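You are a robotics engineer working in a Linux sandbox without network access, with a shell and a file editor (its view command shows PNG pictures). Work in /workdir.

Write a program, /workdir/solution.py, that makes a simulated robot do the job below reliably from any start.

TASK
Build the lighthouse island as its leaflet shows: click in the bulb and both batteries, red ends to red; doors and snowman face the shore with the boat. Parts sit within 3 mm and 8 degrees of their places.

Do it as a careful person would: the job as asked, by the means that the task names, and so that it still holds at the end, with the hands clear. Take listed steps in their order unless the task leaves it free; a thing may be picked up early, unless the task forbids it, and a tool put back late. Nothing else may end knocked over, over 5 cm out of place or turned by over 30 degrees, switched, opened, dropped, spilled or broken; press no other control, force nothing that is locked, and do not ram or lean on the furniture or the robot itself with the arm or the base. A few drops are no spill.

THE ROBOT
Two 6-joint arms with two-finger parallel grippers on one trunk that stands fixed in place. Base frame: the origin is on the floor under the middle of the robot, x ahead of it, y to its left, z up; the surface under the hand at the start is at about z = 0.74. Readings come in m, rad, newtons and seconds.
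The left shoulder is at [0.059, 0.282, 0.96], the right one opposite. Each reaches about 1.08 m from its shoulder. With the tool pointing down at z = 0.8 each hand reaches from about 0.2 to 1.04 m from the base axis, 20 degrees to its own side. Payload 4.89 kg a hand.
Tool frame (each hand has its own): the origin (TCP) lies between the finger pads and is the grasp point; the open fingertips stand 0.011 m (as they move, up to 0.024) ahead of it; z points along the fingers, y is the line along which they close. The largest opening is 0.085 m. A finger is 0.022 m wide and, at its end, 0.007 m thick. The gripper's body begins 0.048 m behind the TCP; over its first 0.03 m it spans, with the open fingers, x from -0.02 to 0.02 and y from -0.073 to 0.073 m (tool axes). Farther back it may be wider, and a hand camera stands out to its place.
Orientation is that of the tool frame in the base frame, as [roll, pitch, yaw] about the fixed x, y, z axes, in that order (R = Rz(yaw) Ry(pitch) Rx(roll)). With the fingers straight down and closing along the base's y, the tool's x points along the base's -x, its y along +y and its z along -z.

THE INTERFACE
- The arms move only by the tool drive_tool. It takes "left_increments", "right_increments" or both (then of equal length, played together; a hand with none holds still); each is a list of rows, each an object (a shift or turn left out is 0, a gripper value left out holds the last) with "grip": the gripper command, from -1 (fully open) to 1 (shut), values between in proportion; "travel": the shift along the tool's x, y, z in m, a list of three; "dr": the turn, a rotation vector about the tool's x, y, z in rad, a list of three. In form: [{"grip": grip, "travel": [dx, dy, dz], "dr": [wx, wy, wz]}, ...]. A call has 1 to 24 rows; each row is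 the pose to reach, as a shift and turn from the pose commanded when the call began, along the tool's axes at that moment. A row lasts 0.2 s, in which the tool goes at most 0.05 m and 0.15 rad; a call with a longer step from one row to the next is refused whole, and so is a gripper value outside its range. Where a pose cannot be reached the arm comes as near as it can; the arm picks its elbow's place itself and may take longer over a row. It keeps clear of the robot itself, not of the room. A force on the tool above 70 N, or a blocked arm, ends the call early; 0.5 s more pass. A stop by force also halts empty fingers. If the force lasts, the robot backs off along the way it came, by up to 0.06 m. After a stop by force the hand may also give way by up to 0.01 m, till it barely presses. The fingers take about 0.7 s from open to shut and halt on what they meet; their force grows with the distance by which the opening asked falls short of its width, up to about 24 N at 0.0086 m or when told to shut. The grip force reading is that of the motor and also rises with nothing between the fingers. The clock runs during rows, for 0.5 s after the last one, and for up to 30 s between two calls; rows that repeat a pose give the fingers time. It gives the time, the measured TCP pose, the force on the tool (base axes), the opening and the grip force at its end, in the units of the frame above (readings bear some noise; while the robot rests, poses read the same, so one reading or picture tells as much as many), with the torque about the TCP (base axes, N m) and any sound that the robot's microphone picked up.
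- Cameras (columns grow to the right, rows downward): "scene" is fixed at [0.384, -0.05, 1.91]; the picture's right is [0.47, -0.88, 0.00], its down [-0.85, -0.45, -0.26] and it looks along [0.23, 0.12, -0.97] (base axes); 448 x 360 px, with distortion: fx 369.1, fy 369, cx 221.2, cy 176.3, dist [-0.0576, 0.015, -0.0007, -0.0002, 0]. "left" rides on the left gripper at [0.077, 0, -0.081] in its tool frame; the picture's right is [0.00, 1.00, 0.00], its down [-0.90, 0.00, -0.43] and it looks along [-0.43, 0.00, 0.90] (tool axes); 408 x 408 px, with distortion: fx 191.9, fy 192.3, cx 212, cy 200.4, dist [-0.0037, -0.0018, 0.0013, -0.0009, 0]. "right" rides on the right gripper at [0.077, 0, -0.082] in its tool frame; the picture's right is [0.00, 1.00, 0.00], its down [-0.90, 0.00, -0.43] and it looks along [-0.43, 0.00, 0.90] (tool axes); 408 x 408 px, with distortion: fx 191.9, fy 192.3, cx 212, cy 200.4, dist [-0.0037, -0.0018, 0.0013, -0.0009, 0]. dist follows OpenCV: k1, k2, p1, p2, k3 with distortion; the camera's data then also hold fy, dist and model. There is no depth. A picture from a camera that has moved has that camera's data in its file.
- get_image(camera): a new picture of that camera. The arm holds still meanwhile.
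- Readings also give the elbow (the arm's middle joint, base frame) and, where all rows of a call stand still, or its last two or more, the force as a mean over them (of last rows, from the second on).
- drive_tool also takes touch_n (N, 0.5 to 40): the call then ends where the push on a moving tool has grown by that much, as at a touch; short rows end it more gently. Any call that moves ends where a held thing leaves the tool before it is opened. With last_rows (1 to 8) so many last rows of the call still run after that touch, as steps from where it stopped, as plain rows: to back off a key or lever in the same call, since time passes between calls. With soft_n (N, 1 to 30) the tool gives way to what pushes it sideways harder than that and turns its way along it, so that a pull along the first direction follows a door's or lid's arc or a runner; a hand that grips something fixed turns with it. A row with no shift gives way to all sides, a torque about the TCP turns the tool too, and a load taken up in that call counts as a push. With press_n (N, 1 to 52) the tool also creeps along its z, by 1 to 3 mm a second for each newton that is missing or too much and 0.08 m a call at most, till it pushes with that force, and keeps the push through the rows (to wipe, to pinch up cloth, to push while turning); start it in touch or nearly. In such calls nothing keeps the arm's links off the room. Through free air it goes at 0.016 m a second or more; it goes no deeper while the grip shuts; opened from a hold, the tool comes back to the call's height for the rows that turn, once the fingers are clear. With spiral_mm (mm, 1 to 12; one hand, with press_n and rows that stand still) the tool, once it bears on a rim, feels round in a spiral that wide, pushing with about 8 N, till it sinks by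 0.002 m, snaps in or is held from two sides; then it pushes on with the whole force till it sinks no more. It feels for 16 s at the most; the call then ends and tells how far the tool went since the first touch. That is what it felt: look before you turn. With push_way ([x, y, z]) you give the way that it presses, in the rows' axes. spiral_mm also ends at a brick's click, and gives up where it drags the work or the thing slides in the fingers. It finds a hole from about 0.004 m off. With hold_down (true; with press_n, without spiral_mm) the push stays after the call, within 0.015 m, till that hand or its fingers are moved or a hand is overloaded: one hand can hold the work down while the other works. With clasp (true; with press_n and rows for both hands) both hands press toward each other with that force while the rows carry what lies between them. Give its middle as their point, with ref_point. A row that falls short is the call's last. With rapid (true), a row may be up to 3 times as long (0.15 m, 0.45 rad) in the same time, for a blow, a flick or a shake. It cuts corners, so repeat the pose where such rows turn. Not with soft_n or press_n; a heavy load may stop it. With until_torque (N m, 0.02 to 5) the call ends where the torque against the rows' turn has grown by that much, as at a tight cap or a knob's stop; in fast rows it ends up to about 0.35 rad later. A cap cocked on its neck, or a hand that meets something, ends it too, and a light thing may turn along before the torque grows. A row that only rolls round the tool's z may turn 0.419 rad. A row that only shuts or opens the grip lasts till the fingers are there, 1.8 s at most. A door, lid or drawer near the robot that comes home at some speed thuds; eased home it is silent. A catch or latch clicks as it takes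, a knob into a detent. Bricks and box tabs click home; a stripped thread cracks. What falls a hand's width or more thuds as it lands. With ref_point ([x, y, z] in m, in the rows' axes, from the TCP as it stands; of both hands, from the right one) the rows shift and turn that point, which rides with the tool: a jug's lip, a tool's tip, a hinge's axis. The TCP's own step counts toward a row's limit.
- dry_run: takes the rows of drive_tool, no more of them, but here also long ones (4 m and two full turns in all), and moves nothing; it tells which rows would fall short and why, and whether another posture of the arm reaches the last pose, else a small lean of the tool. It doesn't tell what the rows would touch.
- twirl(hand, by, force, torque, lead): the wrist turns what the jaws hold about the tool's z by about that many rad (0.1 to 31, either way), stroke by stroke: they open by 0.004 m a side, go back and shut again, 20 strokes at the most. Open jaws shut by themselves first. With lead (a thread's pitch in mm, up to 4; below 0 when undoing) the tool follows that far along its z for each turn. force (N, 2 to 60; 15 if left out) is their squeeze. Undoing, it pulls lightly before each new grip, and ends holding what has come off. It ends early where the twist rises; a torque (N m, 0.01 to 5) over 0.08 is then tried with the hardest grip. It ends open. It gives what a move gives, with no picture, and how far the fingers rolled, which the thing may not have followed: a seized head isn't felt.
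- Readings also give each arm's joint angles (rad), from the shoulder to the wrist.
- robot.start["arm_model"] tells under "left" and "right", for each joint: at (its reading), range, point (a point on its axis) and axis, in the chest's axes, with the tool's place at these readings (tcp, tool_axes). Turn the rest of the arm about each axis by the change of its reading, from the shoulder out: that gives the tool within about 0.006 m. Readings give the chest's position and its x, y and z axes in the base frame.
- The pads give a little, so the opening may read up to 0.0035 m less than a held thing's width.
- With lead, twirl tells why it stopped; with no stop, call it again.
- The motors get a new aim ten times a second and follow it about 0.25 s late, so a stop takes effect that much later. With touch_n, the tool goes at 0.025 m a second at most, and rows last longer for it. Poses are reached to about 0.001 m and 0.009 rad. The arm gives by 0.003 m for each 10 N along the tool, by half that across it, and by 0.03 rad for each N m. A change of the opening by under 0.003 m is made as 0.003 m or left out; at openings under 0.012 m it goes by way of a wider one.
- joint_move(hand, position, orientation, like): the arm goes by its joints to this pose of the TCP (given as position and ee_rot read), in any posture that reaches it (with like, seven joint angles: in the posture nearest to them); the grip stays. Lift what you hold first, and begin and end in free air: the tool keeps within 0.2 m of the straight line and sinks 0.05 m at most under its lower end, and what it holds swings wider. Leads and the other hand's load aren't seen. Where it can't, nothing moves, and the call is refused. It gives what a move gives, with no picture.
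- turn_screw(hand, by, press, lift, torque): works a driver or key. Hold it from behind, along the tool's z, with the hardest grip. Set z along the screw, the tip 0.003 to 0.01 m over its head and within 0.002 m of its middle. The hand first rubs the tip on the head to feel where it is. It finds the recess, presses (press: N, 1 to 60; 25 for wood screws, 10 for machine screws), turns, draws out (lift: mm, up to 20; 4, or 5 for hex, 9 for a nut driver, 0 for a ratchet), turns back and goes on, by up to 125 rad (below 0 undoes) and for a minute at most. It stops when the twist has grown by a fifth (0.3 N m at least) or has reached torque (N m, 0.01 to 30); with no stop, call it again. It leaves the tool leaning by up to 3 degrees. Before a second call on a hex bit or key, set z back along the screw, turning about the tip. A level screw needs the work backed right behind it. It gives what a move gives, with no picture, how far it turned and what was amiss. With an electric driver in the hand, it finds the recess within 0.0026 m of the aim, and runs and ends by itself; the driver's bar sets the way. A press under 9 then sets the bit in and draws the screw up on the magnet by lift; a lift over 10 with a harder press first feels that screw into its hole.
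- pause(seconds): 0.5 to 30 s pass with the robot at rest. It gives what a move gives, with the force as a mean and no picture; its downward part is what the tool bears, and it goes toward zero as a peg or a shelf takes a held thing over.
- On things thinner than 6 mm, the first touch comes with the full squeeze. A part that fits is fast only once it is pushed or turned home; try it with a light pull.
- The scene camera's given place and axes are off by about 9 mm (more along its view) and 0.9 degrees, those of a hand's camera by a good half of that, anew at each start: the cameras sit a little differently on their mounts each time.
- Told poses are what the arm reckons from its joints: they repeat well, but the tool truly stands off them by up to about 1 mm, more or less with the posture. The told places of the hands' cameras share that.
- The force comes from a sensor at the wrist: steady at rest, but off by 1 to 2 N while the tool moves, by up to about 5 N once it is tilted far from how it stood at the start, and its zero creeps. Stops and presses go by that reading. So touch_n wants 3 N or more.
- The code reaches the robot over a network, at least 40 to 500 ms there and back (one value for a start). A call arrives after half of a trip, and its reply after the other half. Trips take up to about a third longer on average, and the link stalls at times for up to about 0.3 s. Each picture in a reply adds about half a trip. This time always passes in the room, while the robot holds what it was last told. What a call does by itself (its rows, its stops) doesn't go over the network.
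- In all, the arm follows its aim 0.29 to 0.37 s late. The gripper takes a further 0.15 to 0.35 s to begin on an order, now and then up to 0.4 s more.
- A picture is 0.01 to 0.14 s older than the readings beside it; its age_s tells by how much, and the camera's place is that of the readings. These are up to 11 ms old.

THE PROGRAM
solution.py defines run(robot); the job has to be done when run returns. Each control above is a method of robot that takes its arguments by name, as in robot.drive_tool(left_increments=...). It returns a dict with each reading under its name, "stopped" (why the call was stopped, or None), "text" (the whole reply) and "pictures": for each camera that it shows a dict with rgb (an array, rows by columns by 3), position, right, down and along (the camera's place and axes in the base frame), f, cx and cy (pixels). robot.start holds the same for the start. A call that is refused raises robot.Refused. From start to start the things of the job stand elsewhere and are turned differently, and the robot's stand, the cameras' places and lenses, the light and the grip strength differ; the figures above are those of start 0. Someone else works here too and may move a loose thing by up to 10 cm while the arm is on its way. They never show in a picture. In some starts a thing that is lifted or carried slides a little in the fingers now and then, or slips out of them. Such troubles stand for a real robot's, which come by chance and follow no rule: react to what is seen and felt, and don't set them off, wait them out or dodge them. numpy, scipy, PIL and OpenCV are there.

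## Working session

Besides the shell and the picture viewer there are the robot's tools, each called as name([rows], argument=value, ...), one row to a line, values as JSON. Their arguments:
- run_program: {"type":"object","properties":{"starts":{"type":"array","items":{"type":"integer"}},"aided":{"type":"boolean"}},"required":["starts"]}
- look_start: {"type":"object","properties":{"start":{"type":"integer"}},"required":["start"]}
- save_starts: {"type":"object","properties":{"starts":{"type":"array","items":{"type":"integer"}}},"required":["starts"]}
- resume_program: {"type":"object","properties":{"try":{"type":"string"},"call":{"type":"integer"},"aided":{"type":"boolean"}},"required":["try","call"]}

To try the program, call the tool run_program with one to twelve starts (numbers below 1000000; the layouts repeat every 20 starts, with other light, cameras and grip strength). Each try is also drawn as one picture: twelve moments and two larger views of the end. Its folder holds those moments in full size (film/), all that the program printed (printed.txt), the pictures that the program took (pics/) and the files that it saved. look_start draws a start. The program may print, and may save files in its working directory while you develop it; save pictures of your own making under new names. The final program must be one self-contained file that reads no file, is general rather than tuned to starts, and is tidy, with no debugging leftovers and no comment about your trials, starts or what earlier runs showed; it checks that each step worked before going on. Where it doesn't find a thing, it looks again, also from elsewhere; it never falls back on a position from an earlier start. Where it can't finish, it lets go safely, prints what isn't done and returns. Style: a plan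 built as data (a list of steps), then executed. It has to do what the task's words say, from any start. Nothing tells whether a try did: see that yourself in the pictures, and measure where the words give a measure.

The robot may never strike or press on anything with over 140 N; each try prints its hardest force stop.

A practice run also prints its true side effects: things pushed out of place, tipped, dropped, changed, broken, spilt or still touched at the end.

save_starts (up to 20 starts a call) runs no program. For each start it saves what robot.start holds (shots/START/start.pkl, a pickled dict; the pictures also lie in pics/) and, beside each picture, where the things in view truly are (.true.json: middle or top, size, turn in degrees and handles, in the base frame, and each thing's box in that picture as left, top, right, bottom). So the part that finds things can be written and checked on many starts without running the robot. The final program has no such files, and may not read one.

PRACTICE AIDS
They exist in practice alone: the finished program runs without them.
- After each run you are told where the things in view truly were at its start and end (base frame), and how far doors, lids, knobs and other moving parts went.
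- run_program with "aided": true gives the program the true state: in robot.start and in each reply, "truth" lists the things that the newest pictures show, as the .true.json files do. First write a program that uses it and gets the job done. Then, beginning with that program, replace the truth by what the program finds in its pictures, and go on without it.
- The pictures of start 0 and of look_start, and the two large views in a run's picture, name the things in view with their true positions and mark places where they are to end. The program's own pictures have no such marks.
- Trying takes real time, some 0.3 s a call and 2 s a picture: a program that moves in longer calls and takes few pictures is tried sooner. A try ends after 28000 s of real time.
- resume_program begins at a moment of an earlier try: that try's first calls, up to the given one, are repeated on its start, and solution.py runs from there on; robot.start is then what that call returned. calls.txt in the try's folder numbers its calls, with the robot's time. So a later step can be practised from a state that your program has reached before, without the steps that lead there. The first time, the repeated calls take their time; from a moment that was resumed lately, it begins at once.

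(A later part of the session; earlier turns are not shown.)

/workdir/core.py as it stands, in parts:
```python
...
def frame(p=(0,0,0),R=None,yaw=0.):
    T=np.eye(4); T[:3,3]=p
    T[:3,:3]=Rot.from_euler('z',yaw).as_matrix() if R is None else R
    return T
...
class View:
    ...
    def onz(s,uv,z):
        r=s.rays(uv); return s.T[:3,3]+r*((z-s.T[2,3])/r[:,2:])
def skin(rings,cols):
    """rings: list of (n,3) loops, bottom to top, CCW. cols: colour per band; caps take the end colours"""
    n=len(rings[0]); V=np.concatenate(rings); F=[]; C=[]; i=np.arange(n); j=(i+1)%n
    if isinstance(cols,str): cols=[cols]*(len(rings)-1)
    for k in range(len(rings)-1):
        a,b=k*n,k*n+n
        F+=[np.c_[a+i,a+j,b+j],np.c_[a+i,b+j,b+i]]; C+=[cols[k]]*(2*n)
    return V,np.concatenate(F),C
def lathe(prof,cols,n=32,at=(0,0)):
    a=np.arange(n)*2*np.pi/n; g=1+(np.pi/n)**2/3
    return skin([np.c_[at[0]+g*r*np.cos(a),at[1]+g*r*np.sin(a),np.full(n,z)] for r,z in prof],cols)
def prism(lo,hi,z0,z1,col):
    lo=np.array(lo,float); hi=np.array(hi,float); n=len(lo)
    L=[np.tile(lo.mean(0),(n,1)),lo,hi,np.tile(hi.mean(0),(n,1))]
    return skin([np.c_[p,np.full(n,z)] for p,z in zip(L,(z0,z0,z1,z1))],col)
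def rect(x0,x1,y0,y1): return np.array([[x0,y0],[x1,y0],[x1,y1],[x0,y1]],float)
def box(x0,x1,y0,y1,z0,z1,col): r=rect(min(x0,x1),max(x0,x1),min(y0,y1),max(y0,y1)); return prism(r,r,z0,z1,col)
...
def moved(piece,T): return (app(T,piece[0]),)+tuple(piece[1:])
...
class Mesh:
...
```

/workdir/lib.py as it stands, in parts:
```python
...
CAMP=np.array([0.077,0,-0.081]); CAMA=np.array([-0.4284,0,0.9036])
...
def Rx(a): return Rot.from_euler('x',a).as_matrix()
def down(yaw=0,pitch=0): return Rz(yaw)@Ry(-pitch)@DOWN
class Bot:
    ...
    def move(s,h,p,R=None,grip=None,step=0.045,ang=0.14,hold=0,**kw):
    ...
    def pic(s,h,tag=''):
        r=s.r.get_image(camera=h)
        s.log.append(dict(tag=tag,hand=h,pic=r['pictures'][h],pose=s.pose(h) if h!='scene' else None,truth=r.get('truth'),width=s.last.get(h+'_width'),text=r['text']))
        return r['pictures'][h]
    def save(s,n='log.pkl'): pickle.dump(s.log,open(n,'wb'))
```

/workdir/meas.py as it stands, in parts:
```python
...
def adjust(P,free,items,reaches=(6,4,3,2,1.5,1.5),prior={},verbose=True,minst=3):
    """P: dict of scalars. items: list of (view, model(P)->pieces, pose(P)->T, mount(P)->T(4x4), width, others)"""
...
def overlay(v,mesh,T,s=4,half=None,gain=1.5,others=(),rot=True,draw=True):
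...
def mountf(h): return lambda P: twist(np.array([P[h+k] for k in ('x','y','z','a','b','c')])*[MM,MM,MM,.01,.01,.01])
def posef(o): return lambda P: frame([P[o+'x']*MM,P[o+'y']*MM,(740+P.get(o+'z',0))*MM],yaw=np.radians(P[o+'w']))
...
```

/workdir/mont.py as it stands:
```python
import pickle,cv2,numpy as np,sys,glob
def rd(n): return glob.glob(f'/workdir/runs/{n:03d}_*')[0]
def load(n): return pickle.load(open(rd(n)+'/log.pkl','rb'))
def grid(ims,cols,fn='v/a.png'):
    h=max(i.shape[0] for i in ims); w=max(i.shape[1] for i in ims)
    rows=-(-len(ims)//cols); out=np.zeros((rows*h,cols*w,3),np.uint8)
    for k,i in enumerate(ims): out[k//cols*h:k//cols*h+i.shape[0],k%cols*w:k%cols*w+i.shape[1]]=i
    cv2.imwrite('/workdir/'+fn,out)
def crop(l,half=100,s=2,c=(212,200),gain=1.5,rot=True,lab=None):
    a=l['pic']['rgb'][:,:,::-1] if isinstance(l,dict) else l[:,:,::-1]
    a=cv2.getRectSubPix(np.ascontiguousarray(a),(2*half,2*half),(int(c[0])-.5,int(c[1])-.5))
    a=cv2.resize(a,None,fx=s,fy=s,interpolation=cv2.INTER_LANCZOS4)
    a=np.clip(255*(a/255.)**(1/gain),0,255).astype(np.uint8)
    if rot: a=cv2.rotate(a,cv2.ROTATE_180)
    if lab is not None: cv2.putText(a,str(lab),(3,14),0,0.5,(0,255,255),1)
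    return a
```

View /workdir/v/a.png

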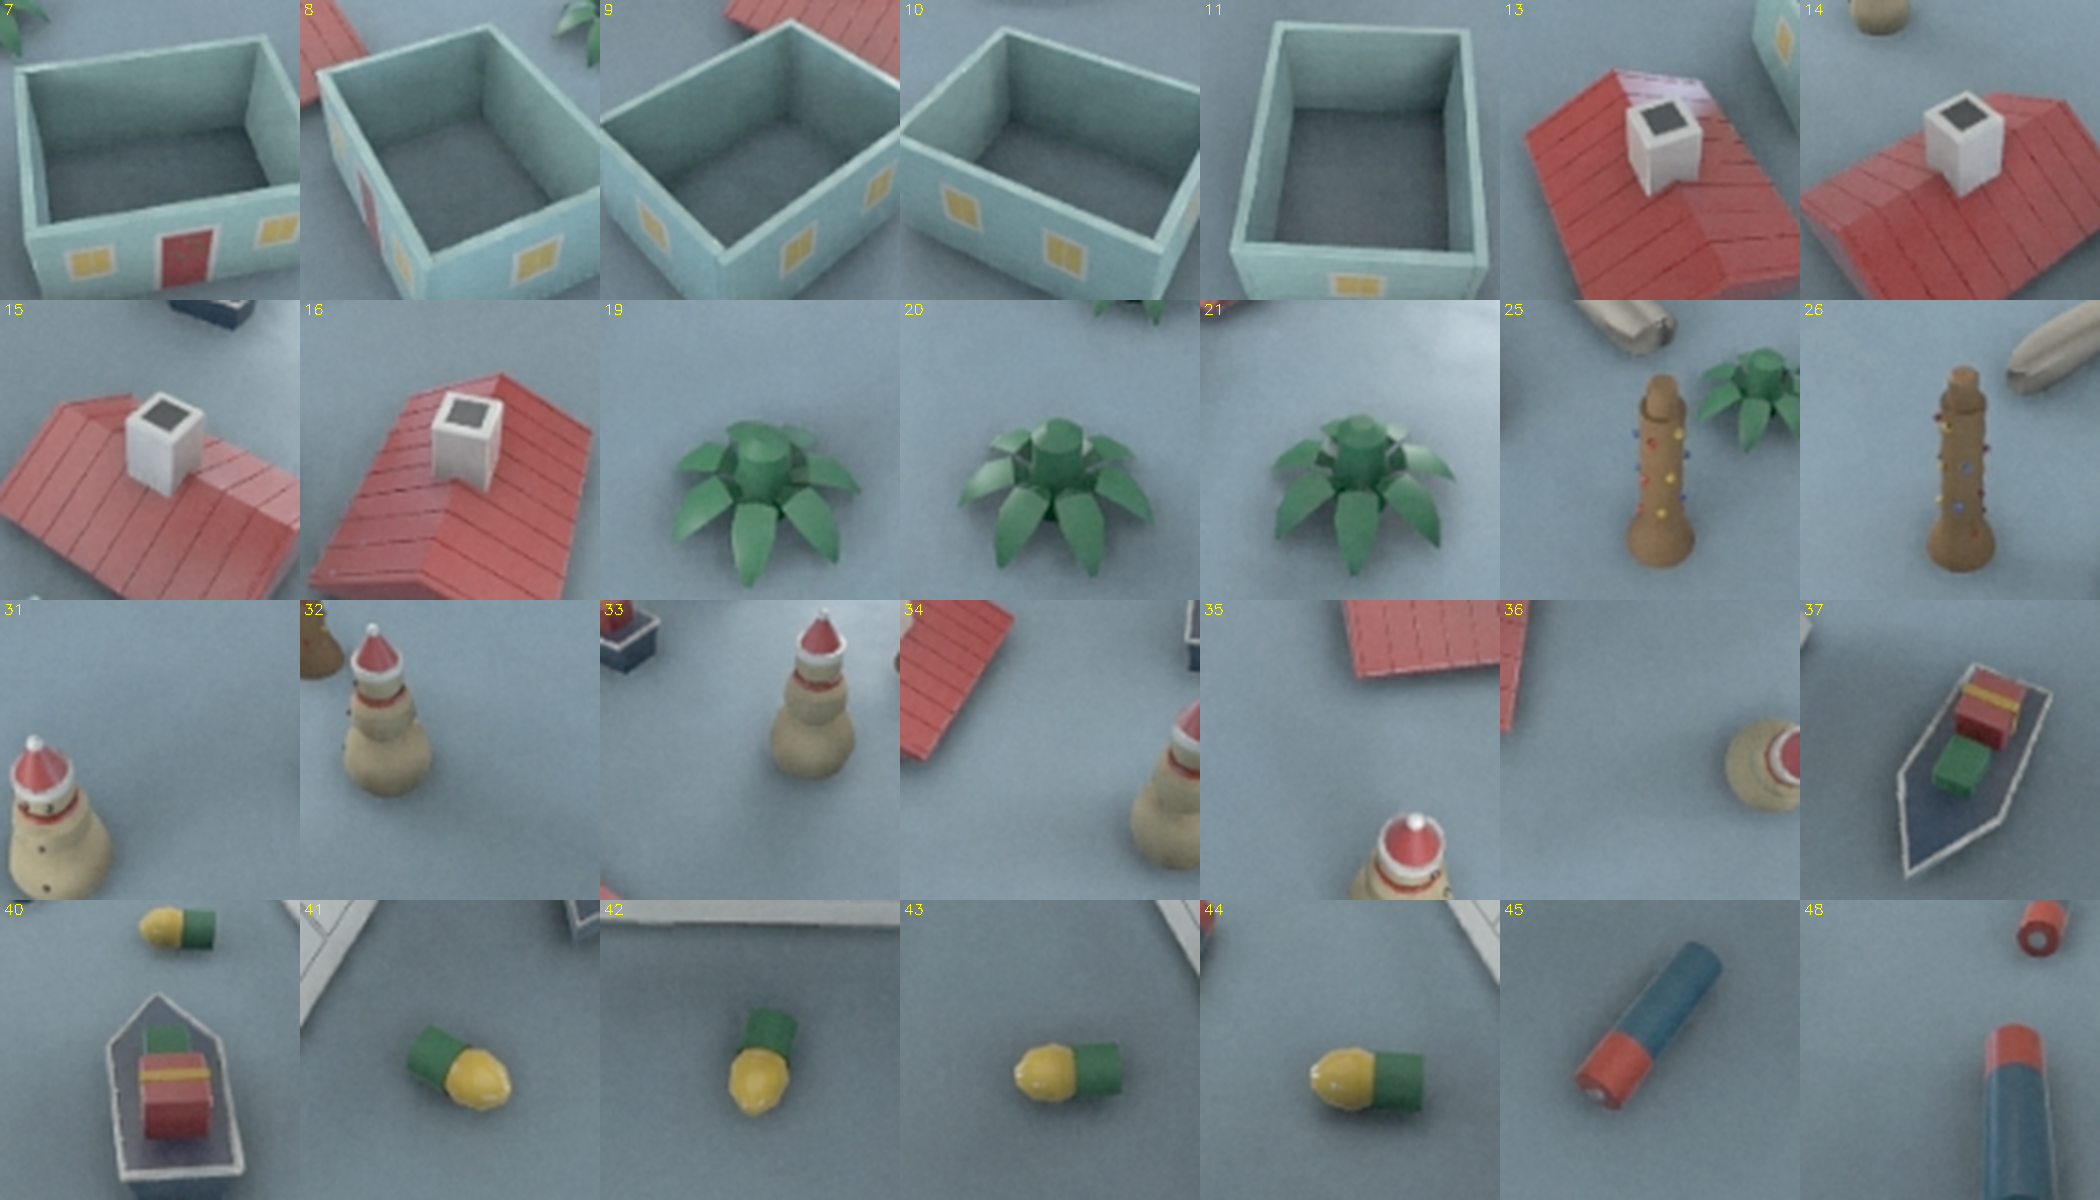

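```bash
cd /workdir; cat > m_parts.py <<'E'
from meas import *
def ns(P,pre): return type('G',(),{k[len(pre):]:v for k,v in P.items() if k.startswith(pre)})
def ring(pre):
    def f(P):
        g=ns(P,pre); return [lathe([(0,0),(g.r0,0),(g.r1,g.h),(g.rs,g.h),(g.rs,g.H-g.c),(g.rs-g.c,g.H),(0,g.H)],'red')]
    return f
def gal(P):
    g=ns(P,'gal_'); return [lathe([(0,0),(g.rb,0),(g.r,g.z0),(g.r,g.z1),(g.ro,g.z1),(g.ro,g.z2),(g.ri,g.z2),(g.ri,g.z3),(0,g.z3)],'dark'),
      lathe([(0,g.z3),(g.pr,g.z3),(g.pr,g.pz),(g.pr-1,g.pz+1),(0,g.pz+1)],'brass',16),
      lathe([(g.rr-.7,g.zr-.7),(g.rr+.7,g.zr-.7),(g.rr+.7,g.zr+.7),(g.rr-.7,g.zr+.7),(g.rr-.7,g.zr-.7)],'dark')]
def dome(P):
    g=ns(P,'dome_'); return [lathe([(0,0),(g.r0,0),(g.r0,g.z0),(g.r,g.z0),(g.r,g.z1),(g.r2,g.z2),(g.k,g.z3),(g.k,g.z4),(g.k2,g.H),(0,g.H)],'red')]
def pane(P):
    g=ns(P,'pane_'); return [lathe([(g.ri,0),(g.r,0),(g.r,g.H),(g.ri,g.H),(g.ri,0)],'glass')]
def cot(P):
    g=ns(P,'cot_'); o=rect(-g.a,g.a,-g.b,g.b); i=rect(-g.a+g.t,g.a-g.t,-g.b+g.t,g.b-g.t)
    return [skin([np.c_[p,np.full(4,z)] for p,z in ((i,0),(o,0),(o,g.H),(i,g.H),(i,0))],'teal')]
YZX=np.array([[0,0,1,0],[1,0,0,0],[0,1,0,0],[0,0,0,1.]])
def roof(P):
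    g=ns(P,'roof_'); s=[(-g.b,g.z0),(g.b,g.z0),(g.b,g.z1),(0,g.z2),(-g.b,g.z1)]
    return [moved(prism(s,s,-g.a,g.a,'red'),YZX),box(-g.c,g.c,-g.d,g.d,g.z2-g.e,g.H,'white')]
def trunk(P):
    g=ns(P,'trunk_'); return [lathe([(0,0),(g.r0,0),(g.r0,g.z0),(g.r1,g.z1),(g.r2,g.z2),(g.rp,g.z2),(g.rp,g.H-1),(g.rp-1,g.H),(0,g.H)],'brown',24)]
def snow(P):
    g=ns(P,'snow_'); zs=(0,4,9,14,19,22,26,31,34,37); 
    return [lathe([(0,0)]+[(P[f'snow_r{k}'],z) for k,z in enumerate(zs)]+[(g.rh-1,g.zh),(g.rh,g.zh),(g.rh,g.zi),(g.rh-1,g.zi),(1.2,g.H-3),(1.8,g.H-1.7),(0,g.H)],['sand']*11+['white']*3+['red','white','white'],24)]
def hull(g,k=0):
    return np.array([(-g.a+k,-g.b0+k),(g.m,-g.b+k),(g.f-2*k,0),(g.m,g.b-k),(-g.a+k,g.b0-k)])
def boat(P):
    g=ns(P,'boat_'); lo=np.array([(-g.la,-g.lb),(g.lm,-g.lb),(g.lf,0),(g.lm,g.lb),(-g.la,g.lb)])
    return [prism(lo,hull(g),0,g.h,'navy'),box(g.p0,g.p1,-g.pw,g.pw,g.h,g.H,'red'),box(g.q0,g.q1,-g.qw,g.qw,g.h,g.qh,'green')]
def bat(P):
    g=ns(P,'bat_'); return [moved(lathe([(0,-g.a),(g.r,-g.a),(g.r,g.m),(g.r,g.b),(0,g.b)],['navy','navy','red','red'],24),frame([0,0,g.r])@YZX)]
def bulb(P):
    g=ns(P,'bulb_'); return [moved(lathe([(0,-12.5),(g.r,-12.5),(g.r,g.m),(g.r1,g.m+.01),(g.r2,g.z2),(g.r3,g.z3),(g.r4,g.H),(0,g.H)],['green']*3+['yellow']*4,24),frame([0,0,g.z])@YZX)]
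def crown(P):
    g=ns(P,'crown_'); out=[lathe([(0,0),(g.r0,0),(g.r0,g.z0),(g.r,g.z0+1),(g.r,g.z1),(g.r1,g.H),(0,g.H)],'green',16)]
    for k in range(7):
        L=[(g.la,g.wa,g.za),(g.lb,g.wb,g.zb),(g.lc,g.wc,g.zc),(g.ld,0.5,g.zd)]
        p=skin([np.array([(r,-w,z-.6),(r,w,z-.6),(r,w,z),(r,-w,z)]) for r,w,z in L],'green')
        out.append(moved(p,frame(yaw=k*2*np.pi/7)))
    return out
S=dict(
 r1=(ring('r1_'),5,(582,404,0),dict(r0=28.5,r1=26.2,h=26,rs=21,c=1,H=33)),
 r2=(ring('r2_'),5,(955,421,0),dict(r0=26.2,r1=24,h=26,rs=18.7,c=1,H=33)),
 r3=(ring('r3_'),5,(667,463,0),dict(r0=24,r1=21.7,h=26,rs=16.5,c=1,H=33)),
 r4=(ring('r4_'),5,(507,321,0),dict(r0=21.7,r1=19.5,h=26,rs=14.2,c=1,H=33)),
 r5=(ring('r5_'),5,(850,214,0),dict(r0=19.5,r1=17.2,h=26,rs=12,c=1,H=33)),
 gal=(gal,5,(763,364,0),dict(rb=18,r=27,z0=7,z1=12,ro=20.5,z2=16,ri=17.5,z3=12,pr=3.3,pz=20,rr=26,zr=20)),
 dome=(dome,5,(843,402,0),dict(r0=13,z0=6,r=20,z1=9,r2=14,z2=15,k=5.5,z3=19,z4=30,k2=3,H=34)),
 pane=(pane,5,(928,318,0),dict(r=17,ri=14.5,H=36)),
 cot=(cot,7,(640,-185,161),dict(a=39,b=30,t=3,H=38)),
 roof=(roof,7,(745,-168,-97),dict(a=43,b=34,z0=5,z1=6,z2=28,c=7,d=7,e=5,H=44)),
 trunk=(trunk,7,(784,-371,0),dict(r0=11,z0=3,r1=7,z1=13,r2=5.7,z2=64,rp=3.5,H=73)),
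 snow=(snow,7,(853,-225,0),dict(r0=10,r1=12.5,r2=13.5,r3=12,r4=8.5,r5=9,r6=9.5,r7=7.5,r8=6.5,r9=6.5,rh=7,zh=40,zi=42.5,H=53)),
 boat=(boat,7,(867,-117,84),dict(a=29.5,b0=12,m=9,b=13,f=29.5,h=15,la=25,lb=10,lm=8,lf=20,p0=-20,p1=-7,pw=6.5,H=26,q0=-4,q1=7,qw=5,qh=20)),
 bat=(bat,7,(0,0,0),dict(a=25,r=7,m=11,b=25)),
 bulb=(bulb,7,(886,-39,166),dict(r=6.5,m=-1.5,r1=6,r2=7,z2=4,r3=5,z3=9,r4=1.5,H=12.5,z=7)),
 crown=(crown,7,(659,-300,-154),dict(r0=7,z0=12,r=6,z1=27,r1=3,H=29,la=8,wa=2,za=14,lb=13,wb=4.5,zb=18,lc=21,wc=4.5,zc=15,ld=28,zd=7)))
def run(n,views=None,pose=None):
    P=pickle.load(open('P_base.pkl','rb')); f,rn,p0,G=S[n]; P.update({n+'_'+k:v for k,v in G.items()}); P.update(zip(('Ox','Oy','Ow'),pose or p0))
    L=[l for l in load(rn) if l['tag']==n]
    items=[(View(l['pic']),f,posef('O'),mountf('L' if rn==5 else 'R'),0.0853,()) for l in L]
    ps=['Ox','Oy']+(['Ow'] if n in('cot','roof','boat','bat','bulb','crown') else [])
    adjust(P,ps,items,(6,4,3),verbose=False); ks=[n+'_'+k for k in G]
    adjust(P,ps+ks,items,(4,3,3,2,2,1.5,1.5),prior={k:2 for k in ks}); print(n,*[f'{k.split("_")[-1]}={P[k]:.1f}' for k in ps+ks])
    m=Mesh(f(P)); return [overlay(it[0],m,posef('O')(P),330) for it in items]
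if __name__=='__main__':
    L=load(7); P=pickle.load(open('P_base.pkl','rb')); v=View(L[45]['pic']); v.T=v.told@mountf('R')(P)
    a,b=v.onz([(212+50-(1600-1500)/3,250-(1092-900)/3),(212+50-(1703-1500)/3,250-(955-900)/3)],.747); c=(a+b)*500
    S['bat']=S['bat'][:2]+((c[0],c[1],np.degrees(np.arctan2(*(a-b)[1::-1]))),)+S['bat'][3:]
    ims=[]
    for n in (sys.argv[1:] or S):
        o=run(n); ims+=[o[1]] if n[0]=='r' and n!='roof' else o[:2]
    grid(ims,6)
E
time python3 m_parts.py
```

```text
rms 0.194 n 514
r1 Ox=581.3 Oy=403.9 r0=29.0 r1=26.6 h=26.0 rs=21.3 c=1.2 H=33.0
rms 0.123 n 421
r2 Ox=953.5 Oy=420.9 r0=26.8 r1=24.5 h=26.0 rs=19.0 c=1.2 H=32.9
rms 0.173 n 475
r3 Ox=666.5 Oy=462.0 r0=24.9 r1=22.3 h=25.8 rs=17.0 c=1.2 H=32.8
rms 0.135 n 480
r4 Ox=506.6 Oy=320.6 r0=22.4 r1=20.2 h=26.1 rs=14.7 c=1.2 H=33.0
rms 0.133 n 262
r5 Ox=849.4 Oy=213.6 r0=20.2 r1=17.8 h=26.0 rs=12.6 c=0.0 H=31.8
rms 0.217 n 846
gal Ox=762.6 Oy=363.9 rb=18.0 r=26.9 z0=7.8 z1=11.8 ro=20.6 z2=16.7 ri=17.3 z3=11.9 pr=3.4 pz=18.7 rr=25.9 zr=20.4
rms 0.164 n 312
dome Ox=841.9 Oy=401.2 r0=13.0 z0=6.8 r=19.9 z1=9.6 r2=14.6 z2=15.5 k=5.9 z3=20.6 z4=29.3 k2=3.0 H=33.9
rms 0.144 n 230
pane Ox=927.3 Oy=317.5 r=17.0 ri=14.3 H=36.0
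rms 0.145 n 1838
cot Ox=639.9 Oy=-185.1 Ow=161.3 a=39.1 b=30.0 t=3.0 H=37.4
rms 0.189 n 1044
roof Ox=745.2 Oy=-168.5 Ow=-97.2 a=43.0 b=34.1 z0=7.7 z1=8.0 z2=26.5 c=7.9 d=7.9 e=4.5 H=43.3
rms 0.188 n 454
trunk Ox=784.1 Oy=-371.7 r0=12.0 z0=-0.5 r1=6.7 z1=12.9 r2=6.2 z2=63.8 rp=4.0 H=72.6
rms 0.204 n 422
snow Ox=852.6 Oy=-225.1 r0=10.6 r1=13.6 r2=13.6 r3=12.2 r4=7.5 r5=9.3 r6=9.9 r7=7.8 r8=6.7 r9=7.0 rh=6.9 zh=41.0 zi=43.8 H=54.6
rms 0.193 n 416
boat Ox=866.9 Oy=-118.1 Ow=84.1 a=29.8 b0=12.1 m=9.5 b=12.2 f=29.3 h=15.0 la=25.4 lb=8.0 lm=7.3 lf=19.8 p0=-20.6 p1=-6.6 pw=6.6 H=25.4 q0=-3.6 q1=8.2 qw=5.0 qh=21.1
rms 0.197 n 190
bat Ox=838.6 Oy=27.6 Ow=76.3 a=24.5 r=6.5 m=10.9 b=24.7
rms 0.150 n 201
bulb Ox=886.1 Oy=-39.8 Ow=165.9 r=6.3 m=-1.3 r1=5.6 r2=7.3 z2=2.7 r3=5.9 z3=9.0 r4=1.9 H=12.7 z=7.0
rms 0.202 n 944
crown Ox=659.8 Oy=-299.5 Ow=-154.4 r0=8.1 z0=10.6 r=6.5 z1=25.6 r1=2.8 H=28.8 la=7.5 wa=2.6 za=12.2 lb=11.9 wb=5.1 zb=14.9 lc=21.2 wc=5.4 zc=11.3 ld=28.7 zd=1.3
real	0m4.555s
user	0m4.919s
sys	0m0.302s
```

View /workdir/v/a.png

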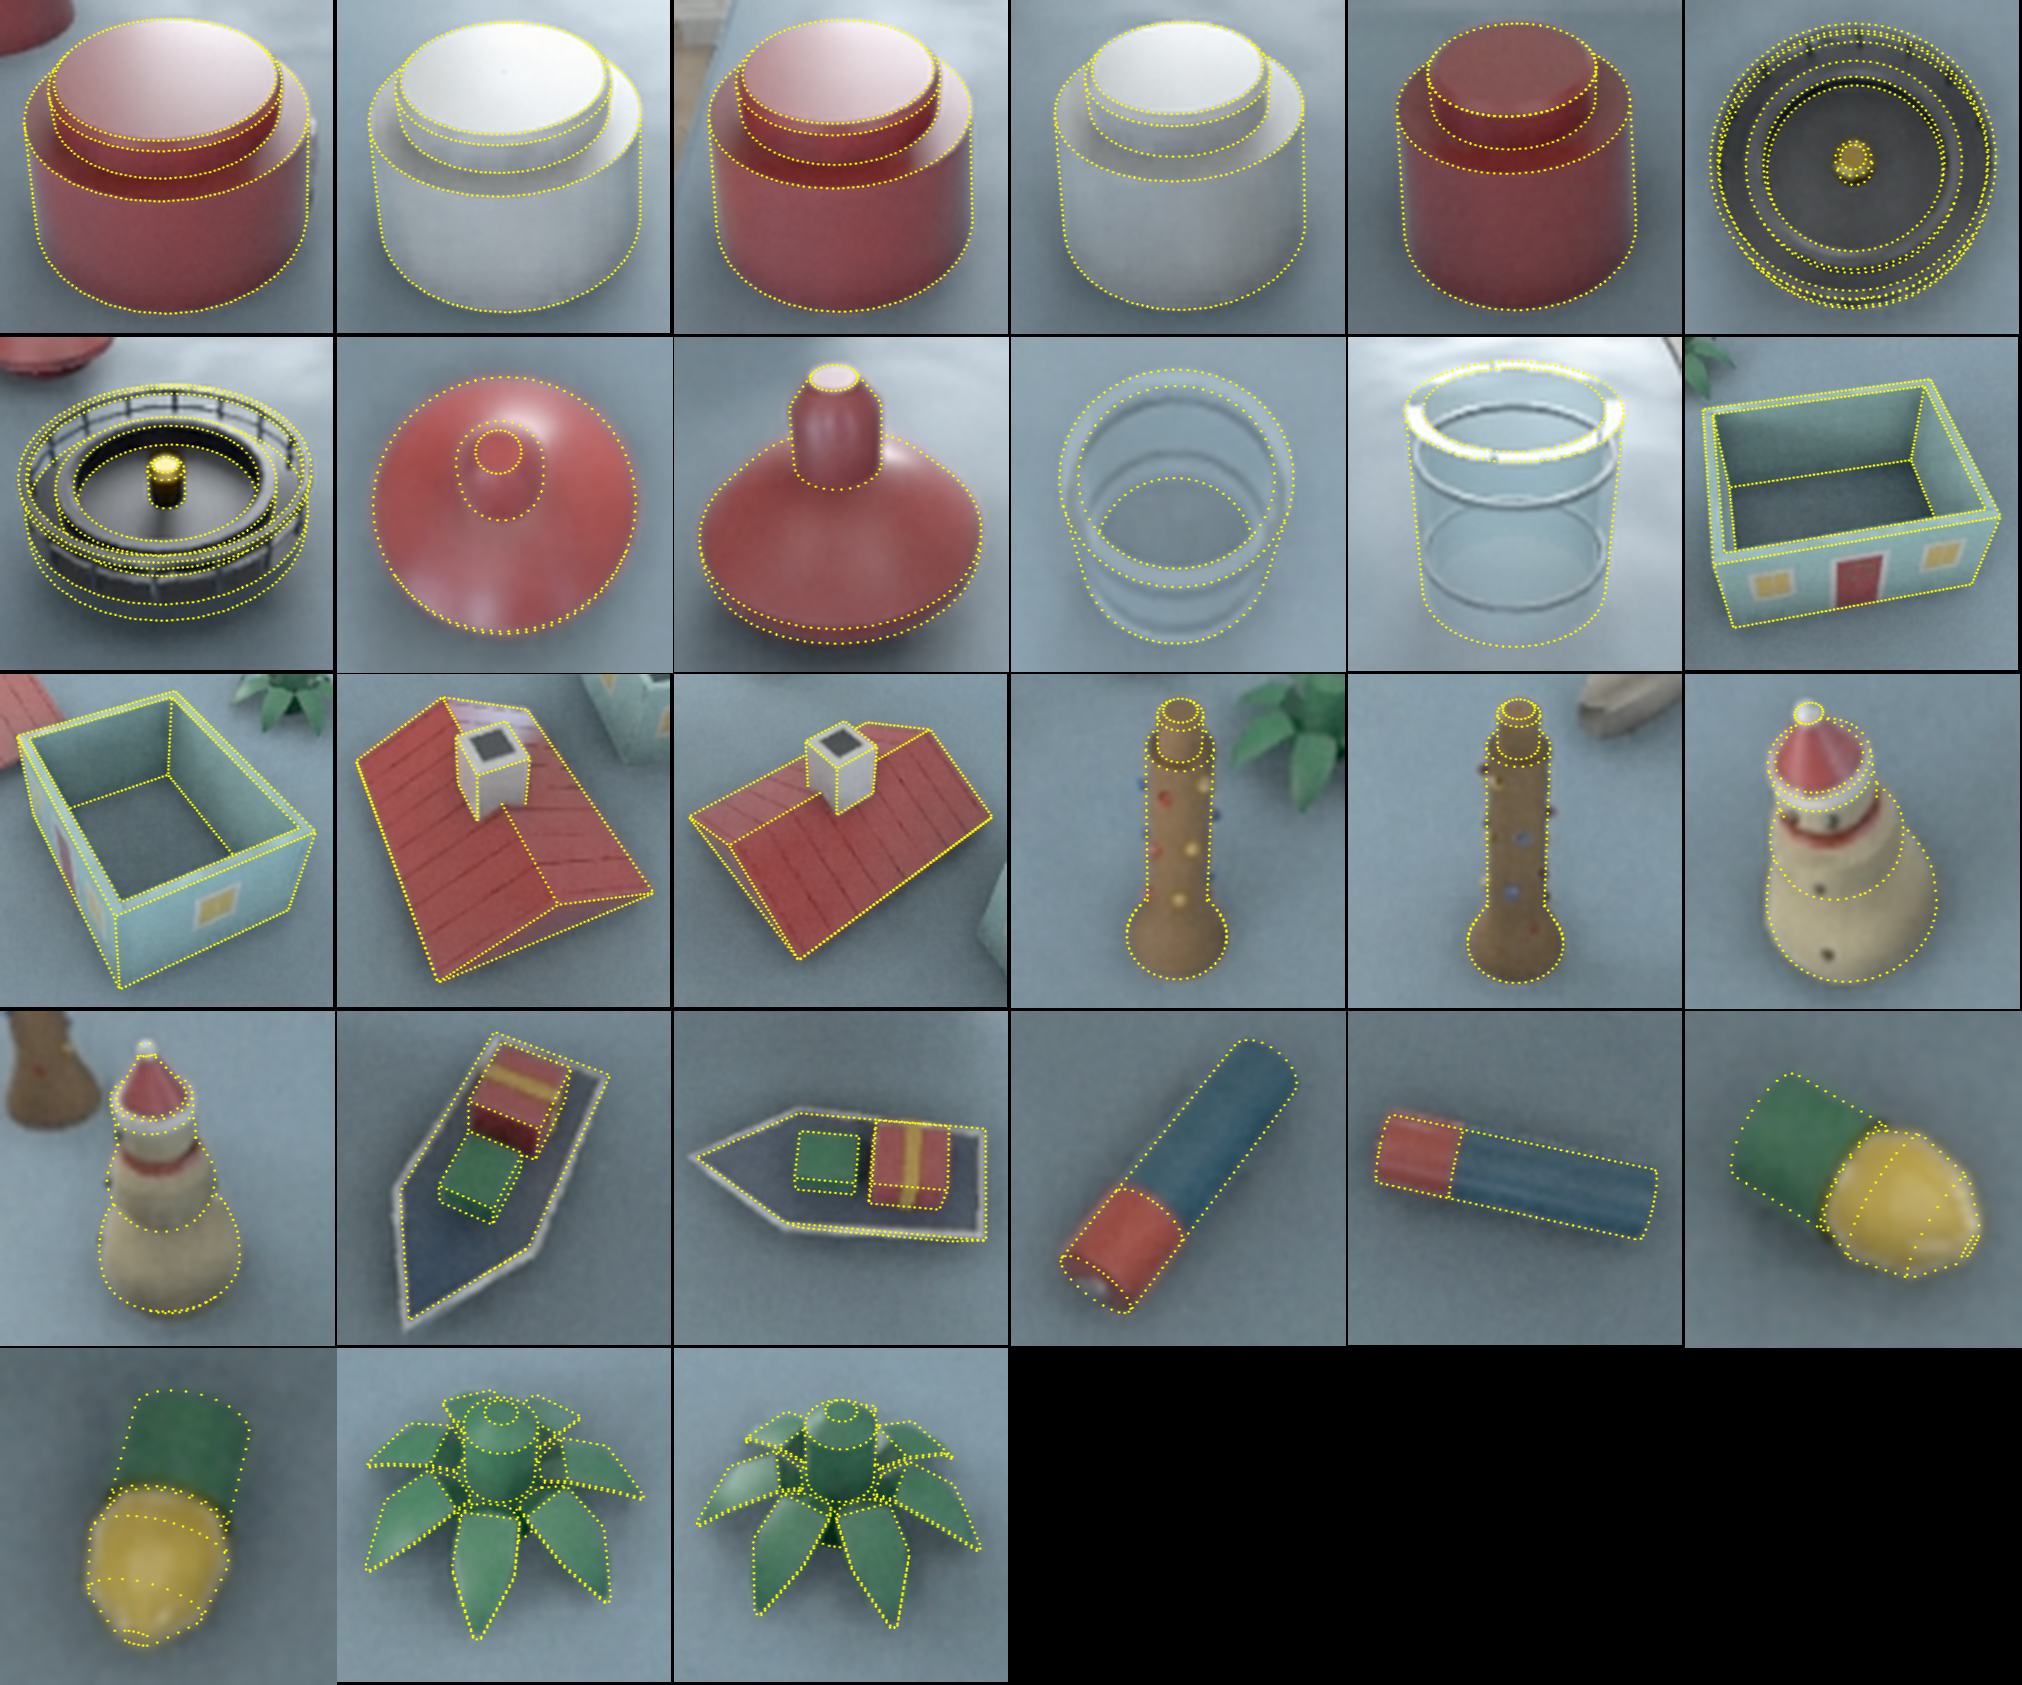

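```bash
cd /workdir
cat > solution.py <<'E'
import sys; sys.path.insert(0,'/workdir')
from lib import *
def tip(w): return (11+np.sqrt(57.5**2-(w/2-5.7)**2)-44)*1e-3
def run(robot):
    b=Bot(robot); out=open('o.txt','w')
    def jm(h,p,R):
        b.last=robot.joint_move(hand=h,position=list(map(float,p)),orientation=Rot.from_matrix(R).as_euler('xyz').tolist()); b.cmd[h]=b.pose(h)
    sets=dict(left=[('r1',581.3,403.9,0,57,8),('r5',849.4,213.6,0,40,8),('gal',762.6,363.9,0,54,5),('dome',841.9,401.2,0,12,21),('pane',927.3,317.5,0,34,16)],
      right=[('cot',639.9,-185.1,-18.7,60,20),('roof',745.2,-168.5,82.8,16,27),('trunk',784.1,-371.7,0,13,45),('snow',852.6,-225.1,-38,20,21),('boat',866.9,-118.1,84.1,24,7),('crown',659.8,-299.5,0,13,17),('bulb',886.1,-39.8,-14.1,14,2),('bat',838.6,27.6,76.3,14,3)])
    for h,o,s in (('left','right',1),('right','left',-1)):
        C=np.array([0.5,0.03*s,1.0]); a=np.array([0,s,0.]); d=np.array([0,0,-1.])
        z=0.9033*a+0.429*d; x=-0.429*a-0.9033*d; Rv=np.array([x,np.cross(z,x),z]).T
        cam=C-0.1*a+0.012*d
        b.move(h,[0.65,0.35*s,1.0]); b.move(o,[0.5,-0.25*s,1.05])
        jm(o,cam-Rv@CAMP-0.05*a,Rv); b.move(o,cam-Rv@CAMP,Rv)
        for n,x,y,yaw,w,zt in sets[h]:
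            p=np.array([x*1e-3,y*1e-3,0.74+zt*1e-3+tip(w)]); R=down(np.radians(yaw)); g=1-min(85,w+18)/42.8
            b.move(h,[p[0],p[1],0.87],R,grip=g); b.move(h,p,step=0.02,hold=1); b.pic(h,n+'_pre')
            b.move(h,p,grip=1); print(n,b.last[h+'_width'],b.last[h+'_finger_force'],b.last[h+'_ft_force'],file=out)
            b.move(h,[p[0],p[1],0.9],step=0.03); b.pic(h,n+'_own')
            Rs=down(-s*np.pi/2); L=zt*1e-3+tip(w)-0.012
            def pose(ang): Rr=Rx(-s*np.radians(ang))@Rs; return C-Rr[:,2]*L,Rr
            b.move(h,pose(0)[0]+0.1*a,Rs)
            for ang in (0,45,80):
                b.move(h,*pose(ang),hold=2); b.pic(o,f'{n}_{ang}'); b.log[-1]['held']=b.pose(h)
            b.move(h,pose(0)[0]+0.1*a,Rs); print('  ',b.last[h+'_width'],file=out)
            b.move(h,[p[0],p[1],0.87],R); b.move(h,p+[0,0,.001],step=0.02); b.move(h,p+[0,0,.001],grip=g); b.move(h,[p[0],p[1],0.87])
        b.move(h,[0.6,0.35*s,1.0],down(),grip=-1)
        b.move(o,cam-Rv@CAMP-0.1*a,Rv); jm(o,[0.55,-0.3*s,1.05],down())
        b.save()
    out.close()
E
```

```text
(no output)
```

run_program(starts=[0])

```text
start 0: the program ran to its end; ended at 410 s after 248 calls; force stops 0; side effects: none; picture: runs/008_start0/film.png
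truly, at the start (base frame, m): island base middle [0.647, 0.071, 0.761], turned 45.0 degrees; widest tower ring middle [0.582, 0.404, 0.756], turned 0.0 degrees; wide tower ring middle [0.955, 0.421, 0.756], turned -16.0 degrees; medium tower ring middle [0.667, 0.463, 0.756], turned -157.0 degrees; narrow tower ring middle [0.507, 0.321, 0.756], turned -52.0 degrees; narrowest tower ring middle [0.85, 0.214, 0.756], turned 121.0 degrees; lighthouse gallery middle [0.763, 0.364, 0.75], turned 132.0 degrees; lantern pane middle [0.928, 0.318, 0.758], turned -45.0 degrees; lantern dome middle [0.843, 0.402, 0.757], turned 102.0 degrees; keeper cottage middle [0.64, -0.185, 0.759], turned 161.0 degrees; cottage roof middle [0.745, -0.168, 0.762], turned -97.0 degrees; palm trunk middle [0.919, -0.242, 0.776], turned 135.0 degrees; palm crown middle [0.659, -0.3, 0.754], turned -154.0 degrees; palm trunk middle [0.784, -0.371, 0.776], turned 171.0 degrees; palm crown middle [0.717, -0.404, 0.754], turned 94.0 degrees; little rowboat middle [0.867, -0.117, 0.753], turned 84.0 degrees
truly, at the end (base frame, m): island base middle [0.647, 0.071, 0.761], turned 45.0 degrees; widest tower ring middle [0.582, 0.404, 0.756], turned 0.0 degrees; wide tower ring middle [0.955, 0.421, 0.756], turned -16.0 degrees; medium tower ring middle [0.667, 0.463, 0.756], turned -157.0 degrees; narrow tower ring middle [0.507, 0.321, 0.756], turned -52.0 degrees; narrowest tower ring middle [0.85, 0.214, 0.756], turned 120.0 degrees; lighthouse gallery middle [0.764, 0.36, 0.75], turned 132.0 degrees; lantern pane middle [0.929, 0.318, 0.758], turned -45.0 degrees; lantern dome middle [0.843, 0.401, 0.757], turned 103.0 degrees; keeper cottage middle [0.639, -0.187, 0.759], turned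 161.0 degrees; cottage roof middle [0.745, -0.168, 0.762], turned -97.0 degrees; palm trunk middle [0.919, -0.242, 0.776], turned 135.0 degrees; palm crown middle [0.659, -0.302, 0.754], turned -155.0 degrees; palm trunk middle [0.785, -0.374, 0.776], turned 168.0 degrees; palm crown middle [0.717, -0.404, 0.754], turned 94.0 degrees; little rowboat middle [0.867, -0.116, 0.753], turned 83.0 degrees
```

```bash
cd /workdir; cat runs/008_start0/o.txt | tr '\n' ';'; python3 -c "
from meas import *
L=load(8)
A=[l for l in L if l['tag'].split('_')[1] in('0','45','80')]
grid([crop(l,66,2,c=(212,178),lab=l['tag'],rot=False,gain=2) for l in A if l['tag'] not in ('r1_45','bat_45','cot_45')][:40],8)
"
```

```text
r1 0.0562 23.7 [0.1, -0.1, 0.4];   0.0562;r5 0.0385 23.7 [0.2, 0.3, 0.1];   0.0385;gal 0.0536 23.8 [-0.2, 0.0, 0.4];   0.0536;dome 0.0115 23.9 [0.0, -0.6, 0.2];   0.0115;pane 0.0328 23.6 [-0.5, -0.4, 0.0];   0.0328;cot 0.0601 23.5 [-0.2, -0.4, 0.2];   0.0601;roof 0.0158 23.9 [-0.5, -0.2, 0.3];   0.0158;trunk 0.013 23.9 [-0.5, 0.1, 0.2];   0.013;snow 0.0184 24.0 [-0.5, -0.1, 0.5];   0.0184;boat 0.0256 24.1 [0.1, 0.0, 0.1];   0.0256;crown 0.014 23.5 [0.1, -0.5, 0.5];   0.014;bulb 0.014 23.5 [-0.4, -0.1, -0.2];   0.014;bat 0.0137 23.7 [-0.4, -0.8, 0.1];   0.0137;
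```

View /workdir/v/a.png

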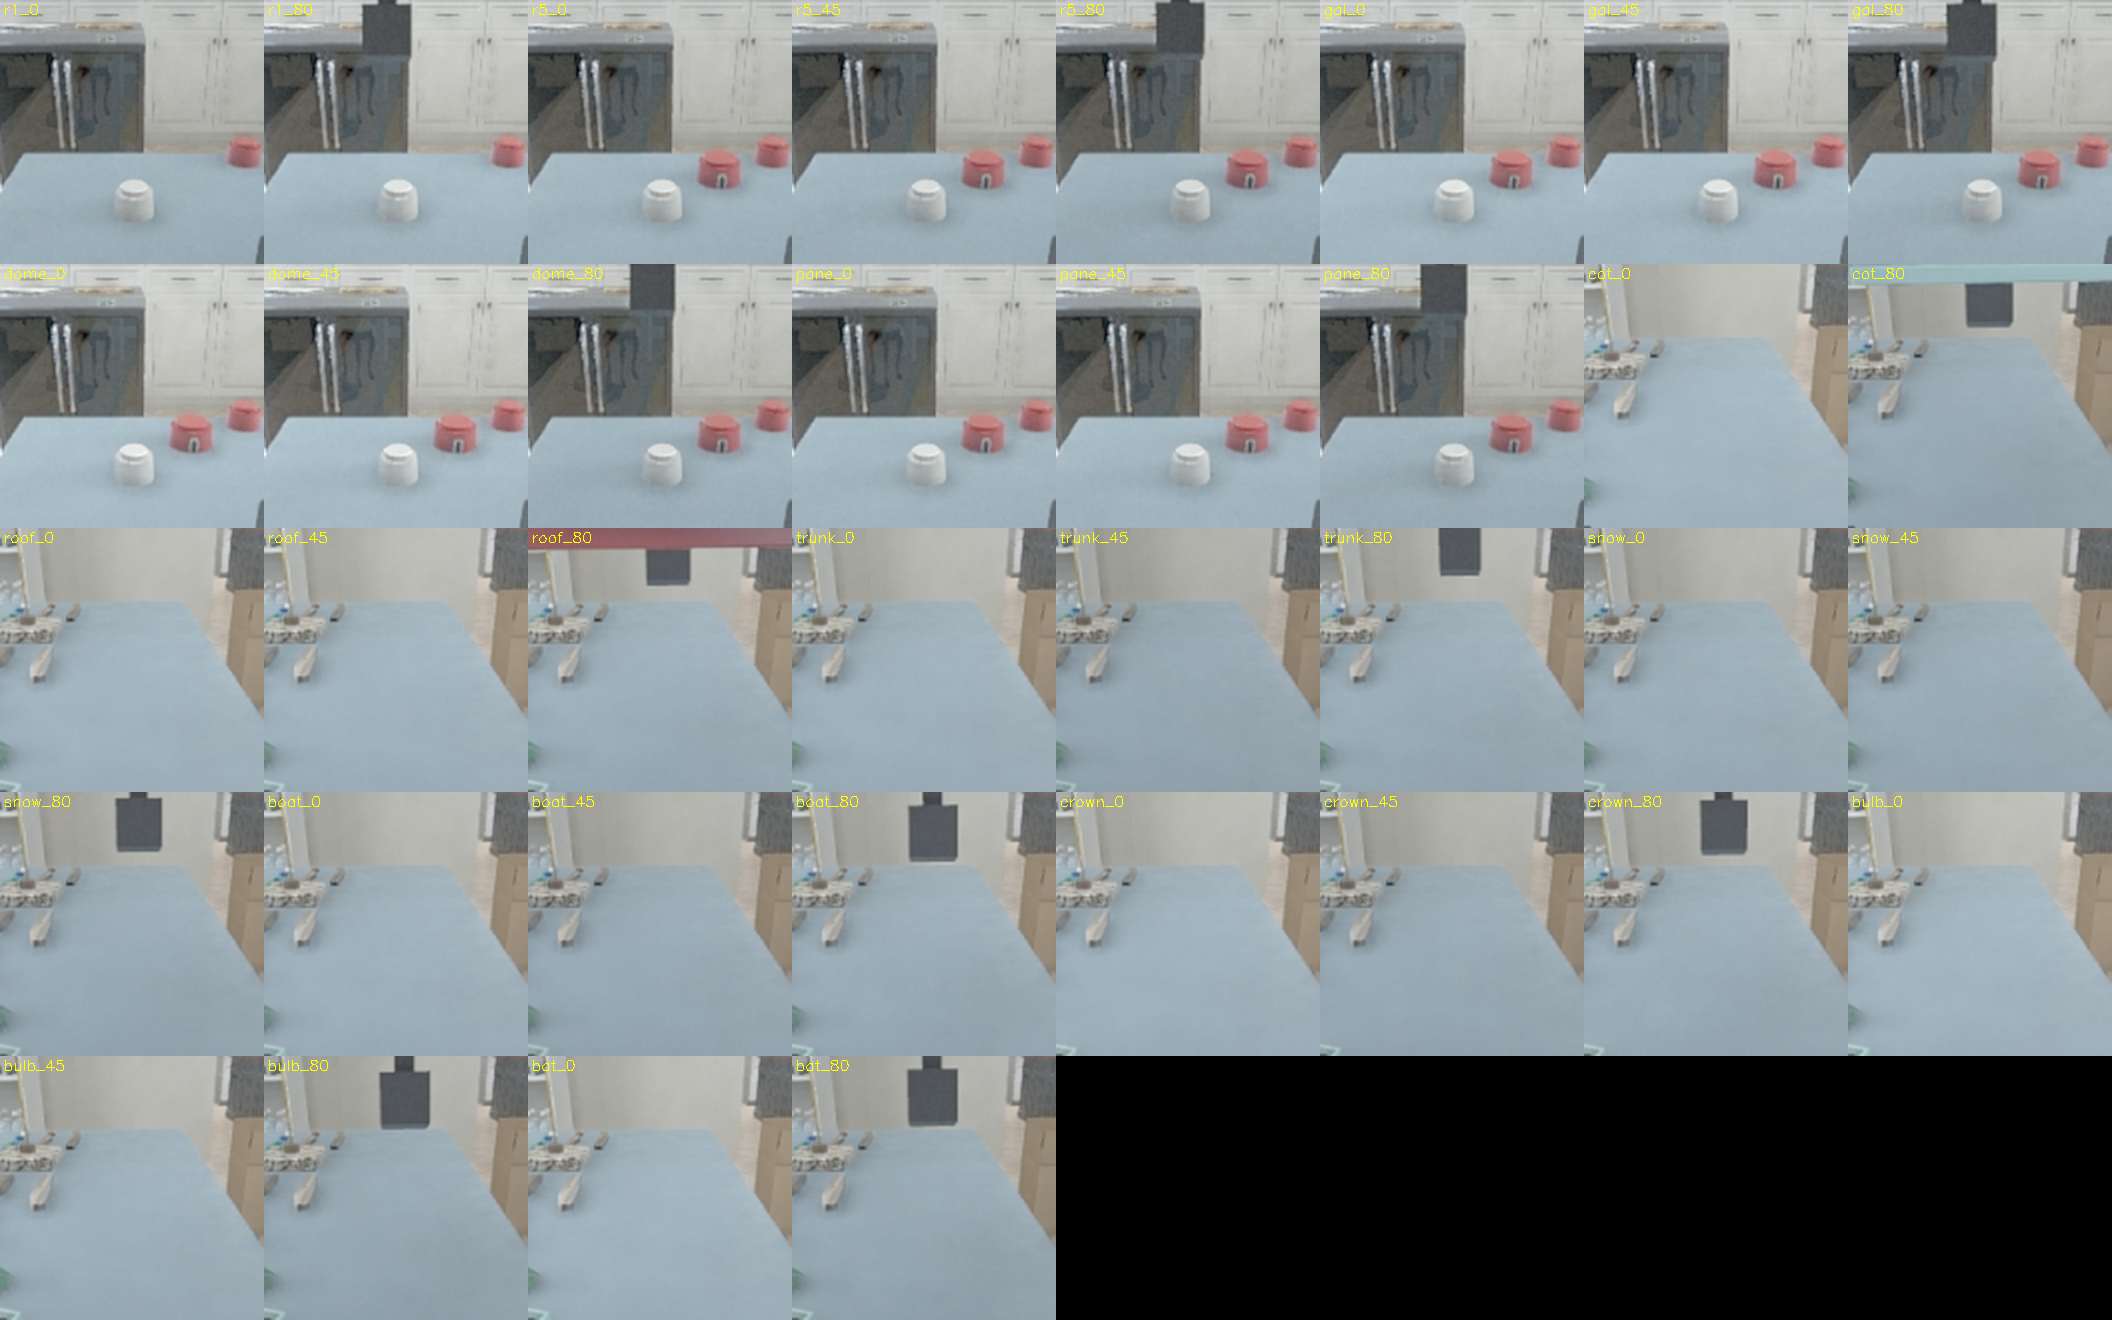

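```bash
cd /workdir; python3 -c "
from meas import *
L=load(8)
A={l['tag']:l for l in L}
print(A['r1_0']['pic']['along'],A['r1_0']['pic']['position'])
grid([crop(A[t],204,1,c=(204,204),lab=t,rot=False) for t in ('r1_80','gal_0','cot_own','r1_own')],4)
"
```

```text
[-0.0023  0.9023 -0.4311] [ 0.5002 -0.0458  0.9603]
```

View /workdir/v/a.png

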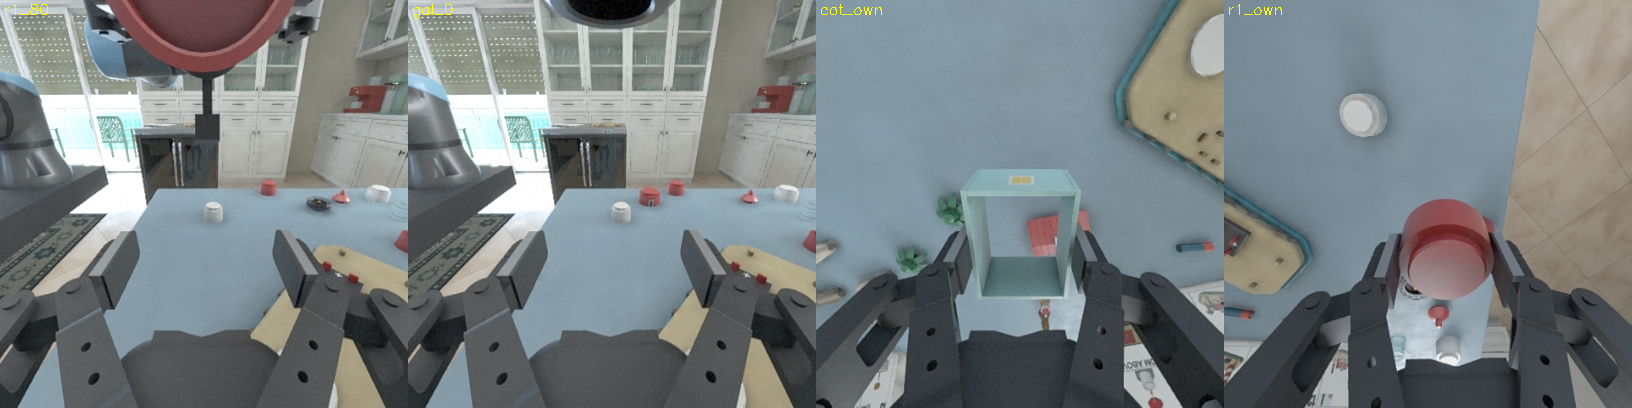

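```bash
cd /workdir; python3 - <<'E'
s=open('solution.py').read()
s=s.replace("z=0.9033*a+0.429*d; x=-0.429*a-0.9033*d;","z=a; x=-d;").replace("cam=C-0.1*a+0.012*d","cam=C-0.075*a-0.008*d").replace("for ang in (0,45,80)","for ang in (5,50,85)")
s=s.replace("def run","import warnings; warnings.simplefilter('ignore')\ndef run")
s=s.replace("cam=C-0.075*a-0.008*d","cam=C-0.08*a-0.012*d")
open('solution.py','w').write(s)
E
```

```text
(no output)
```

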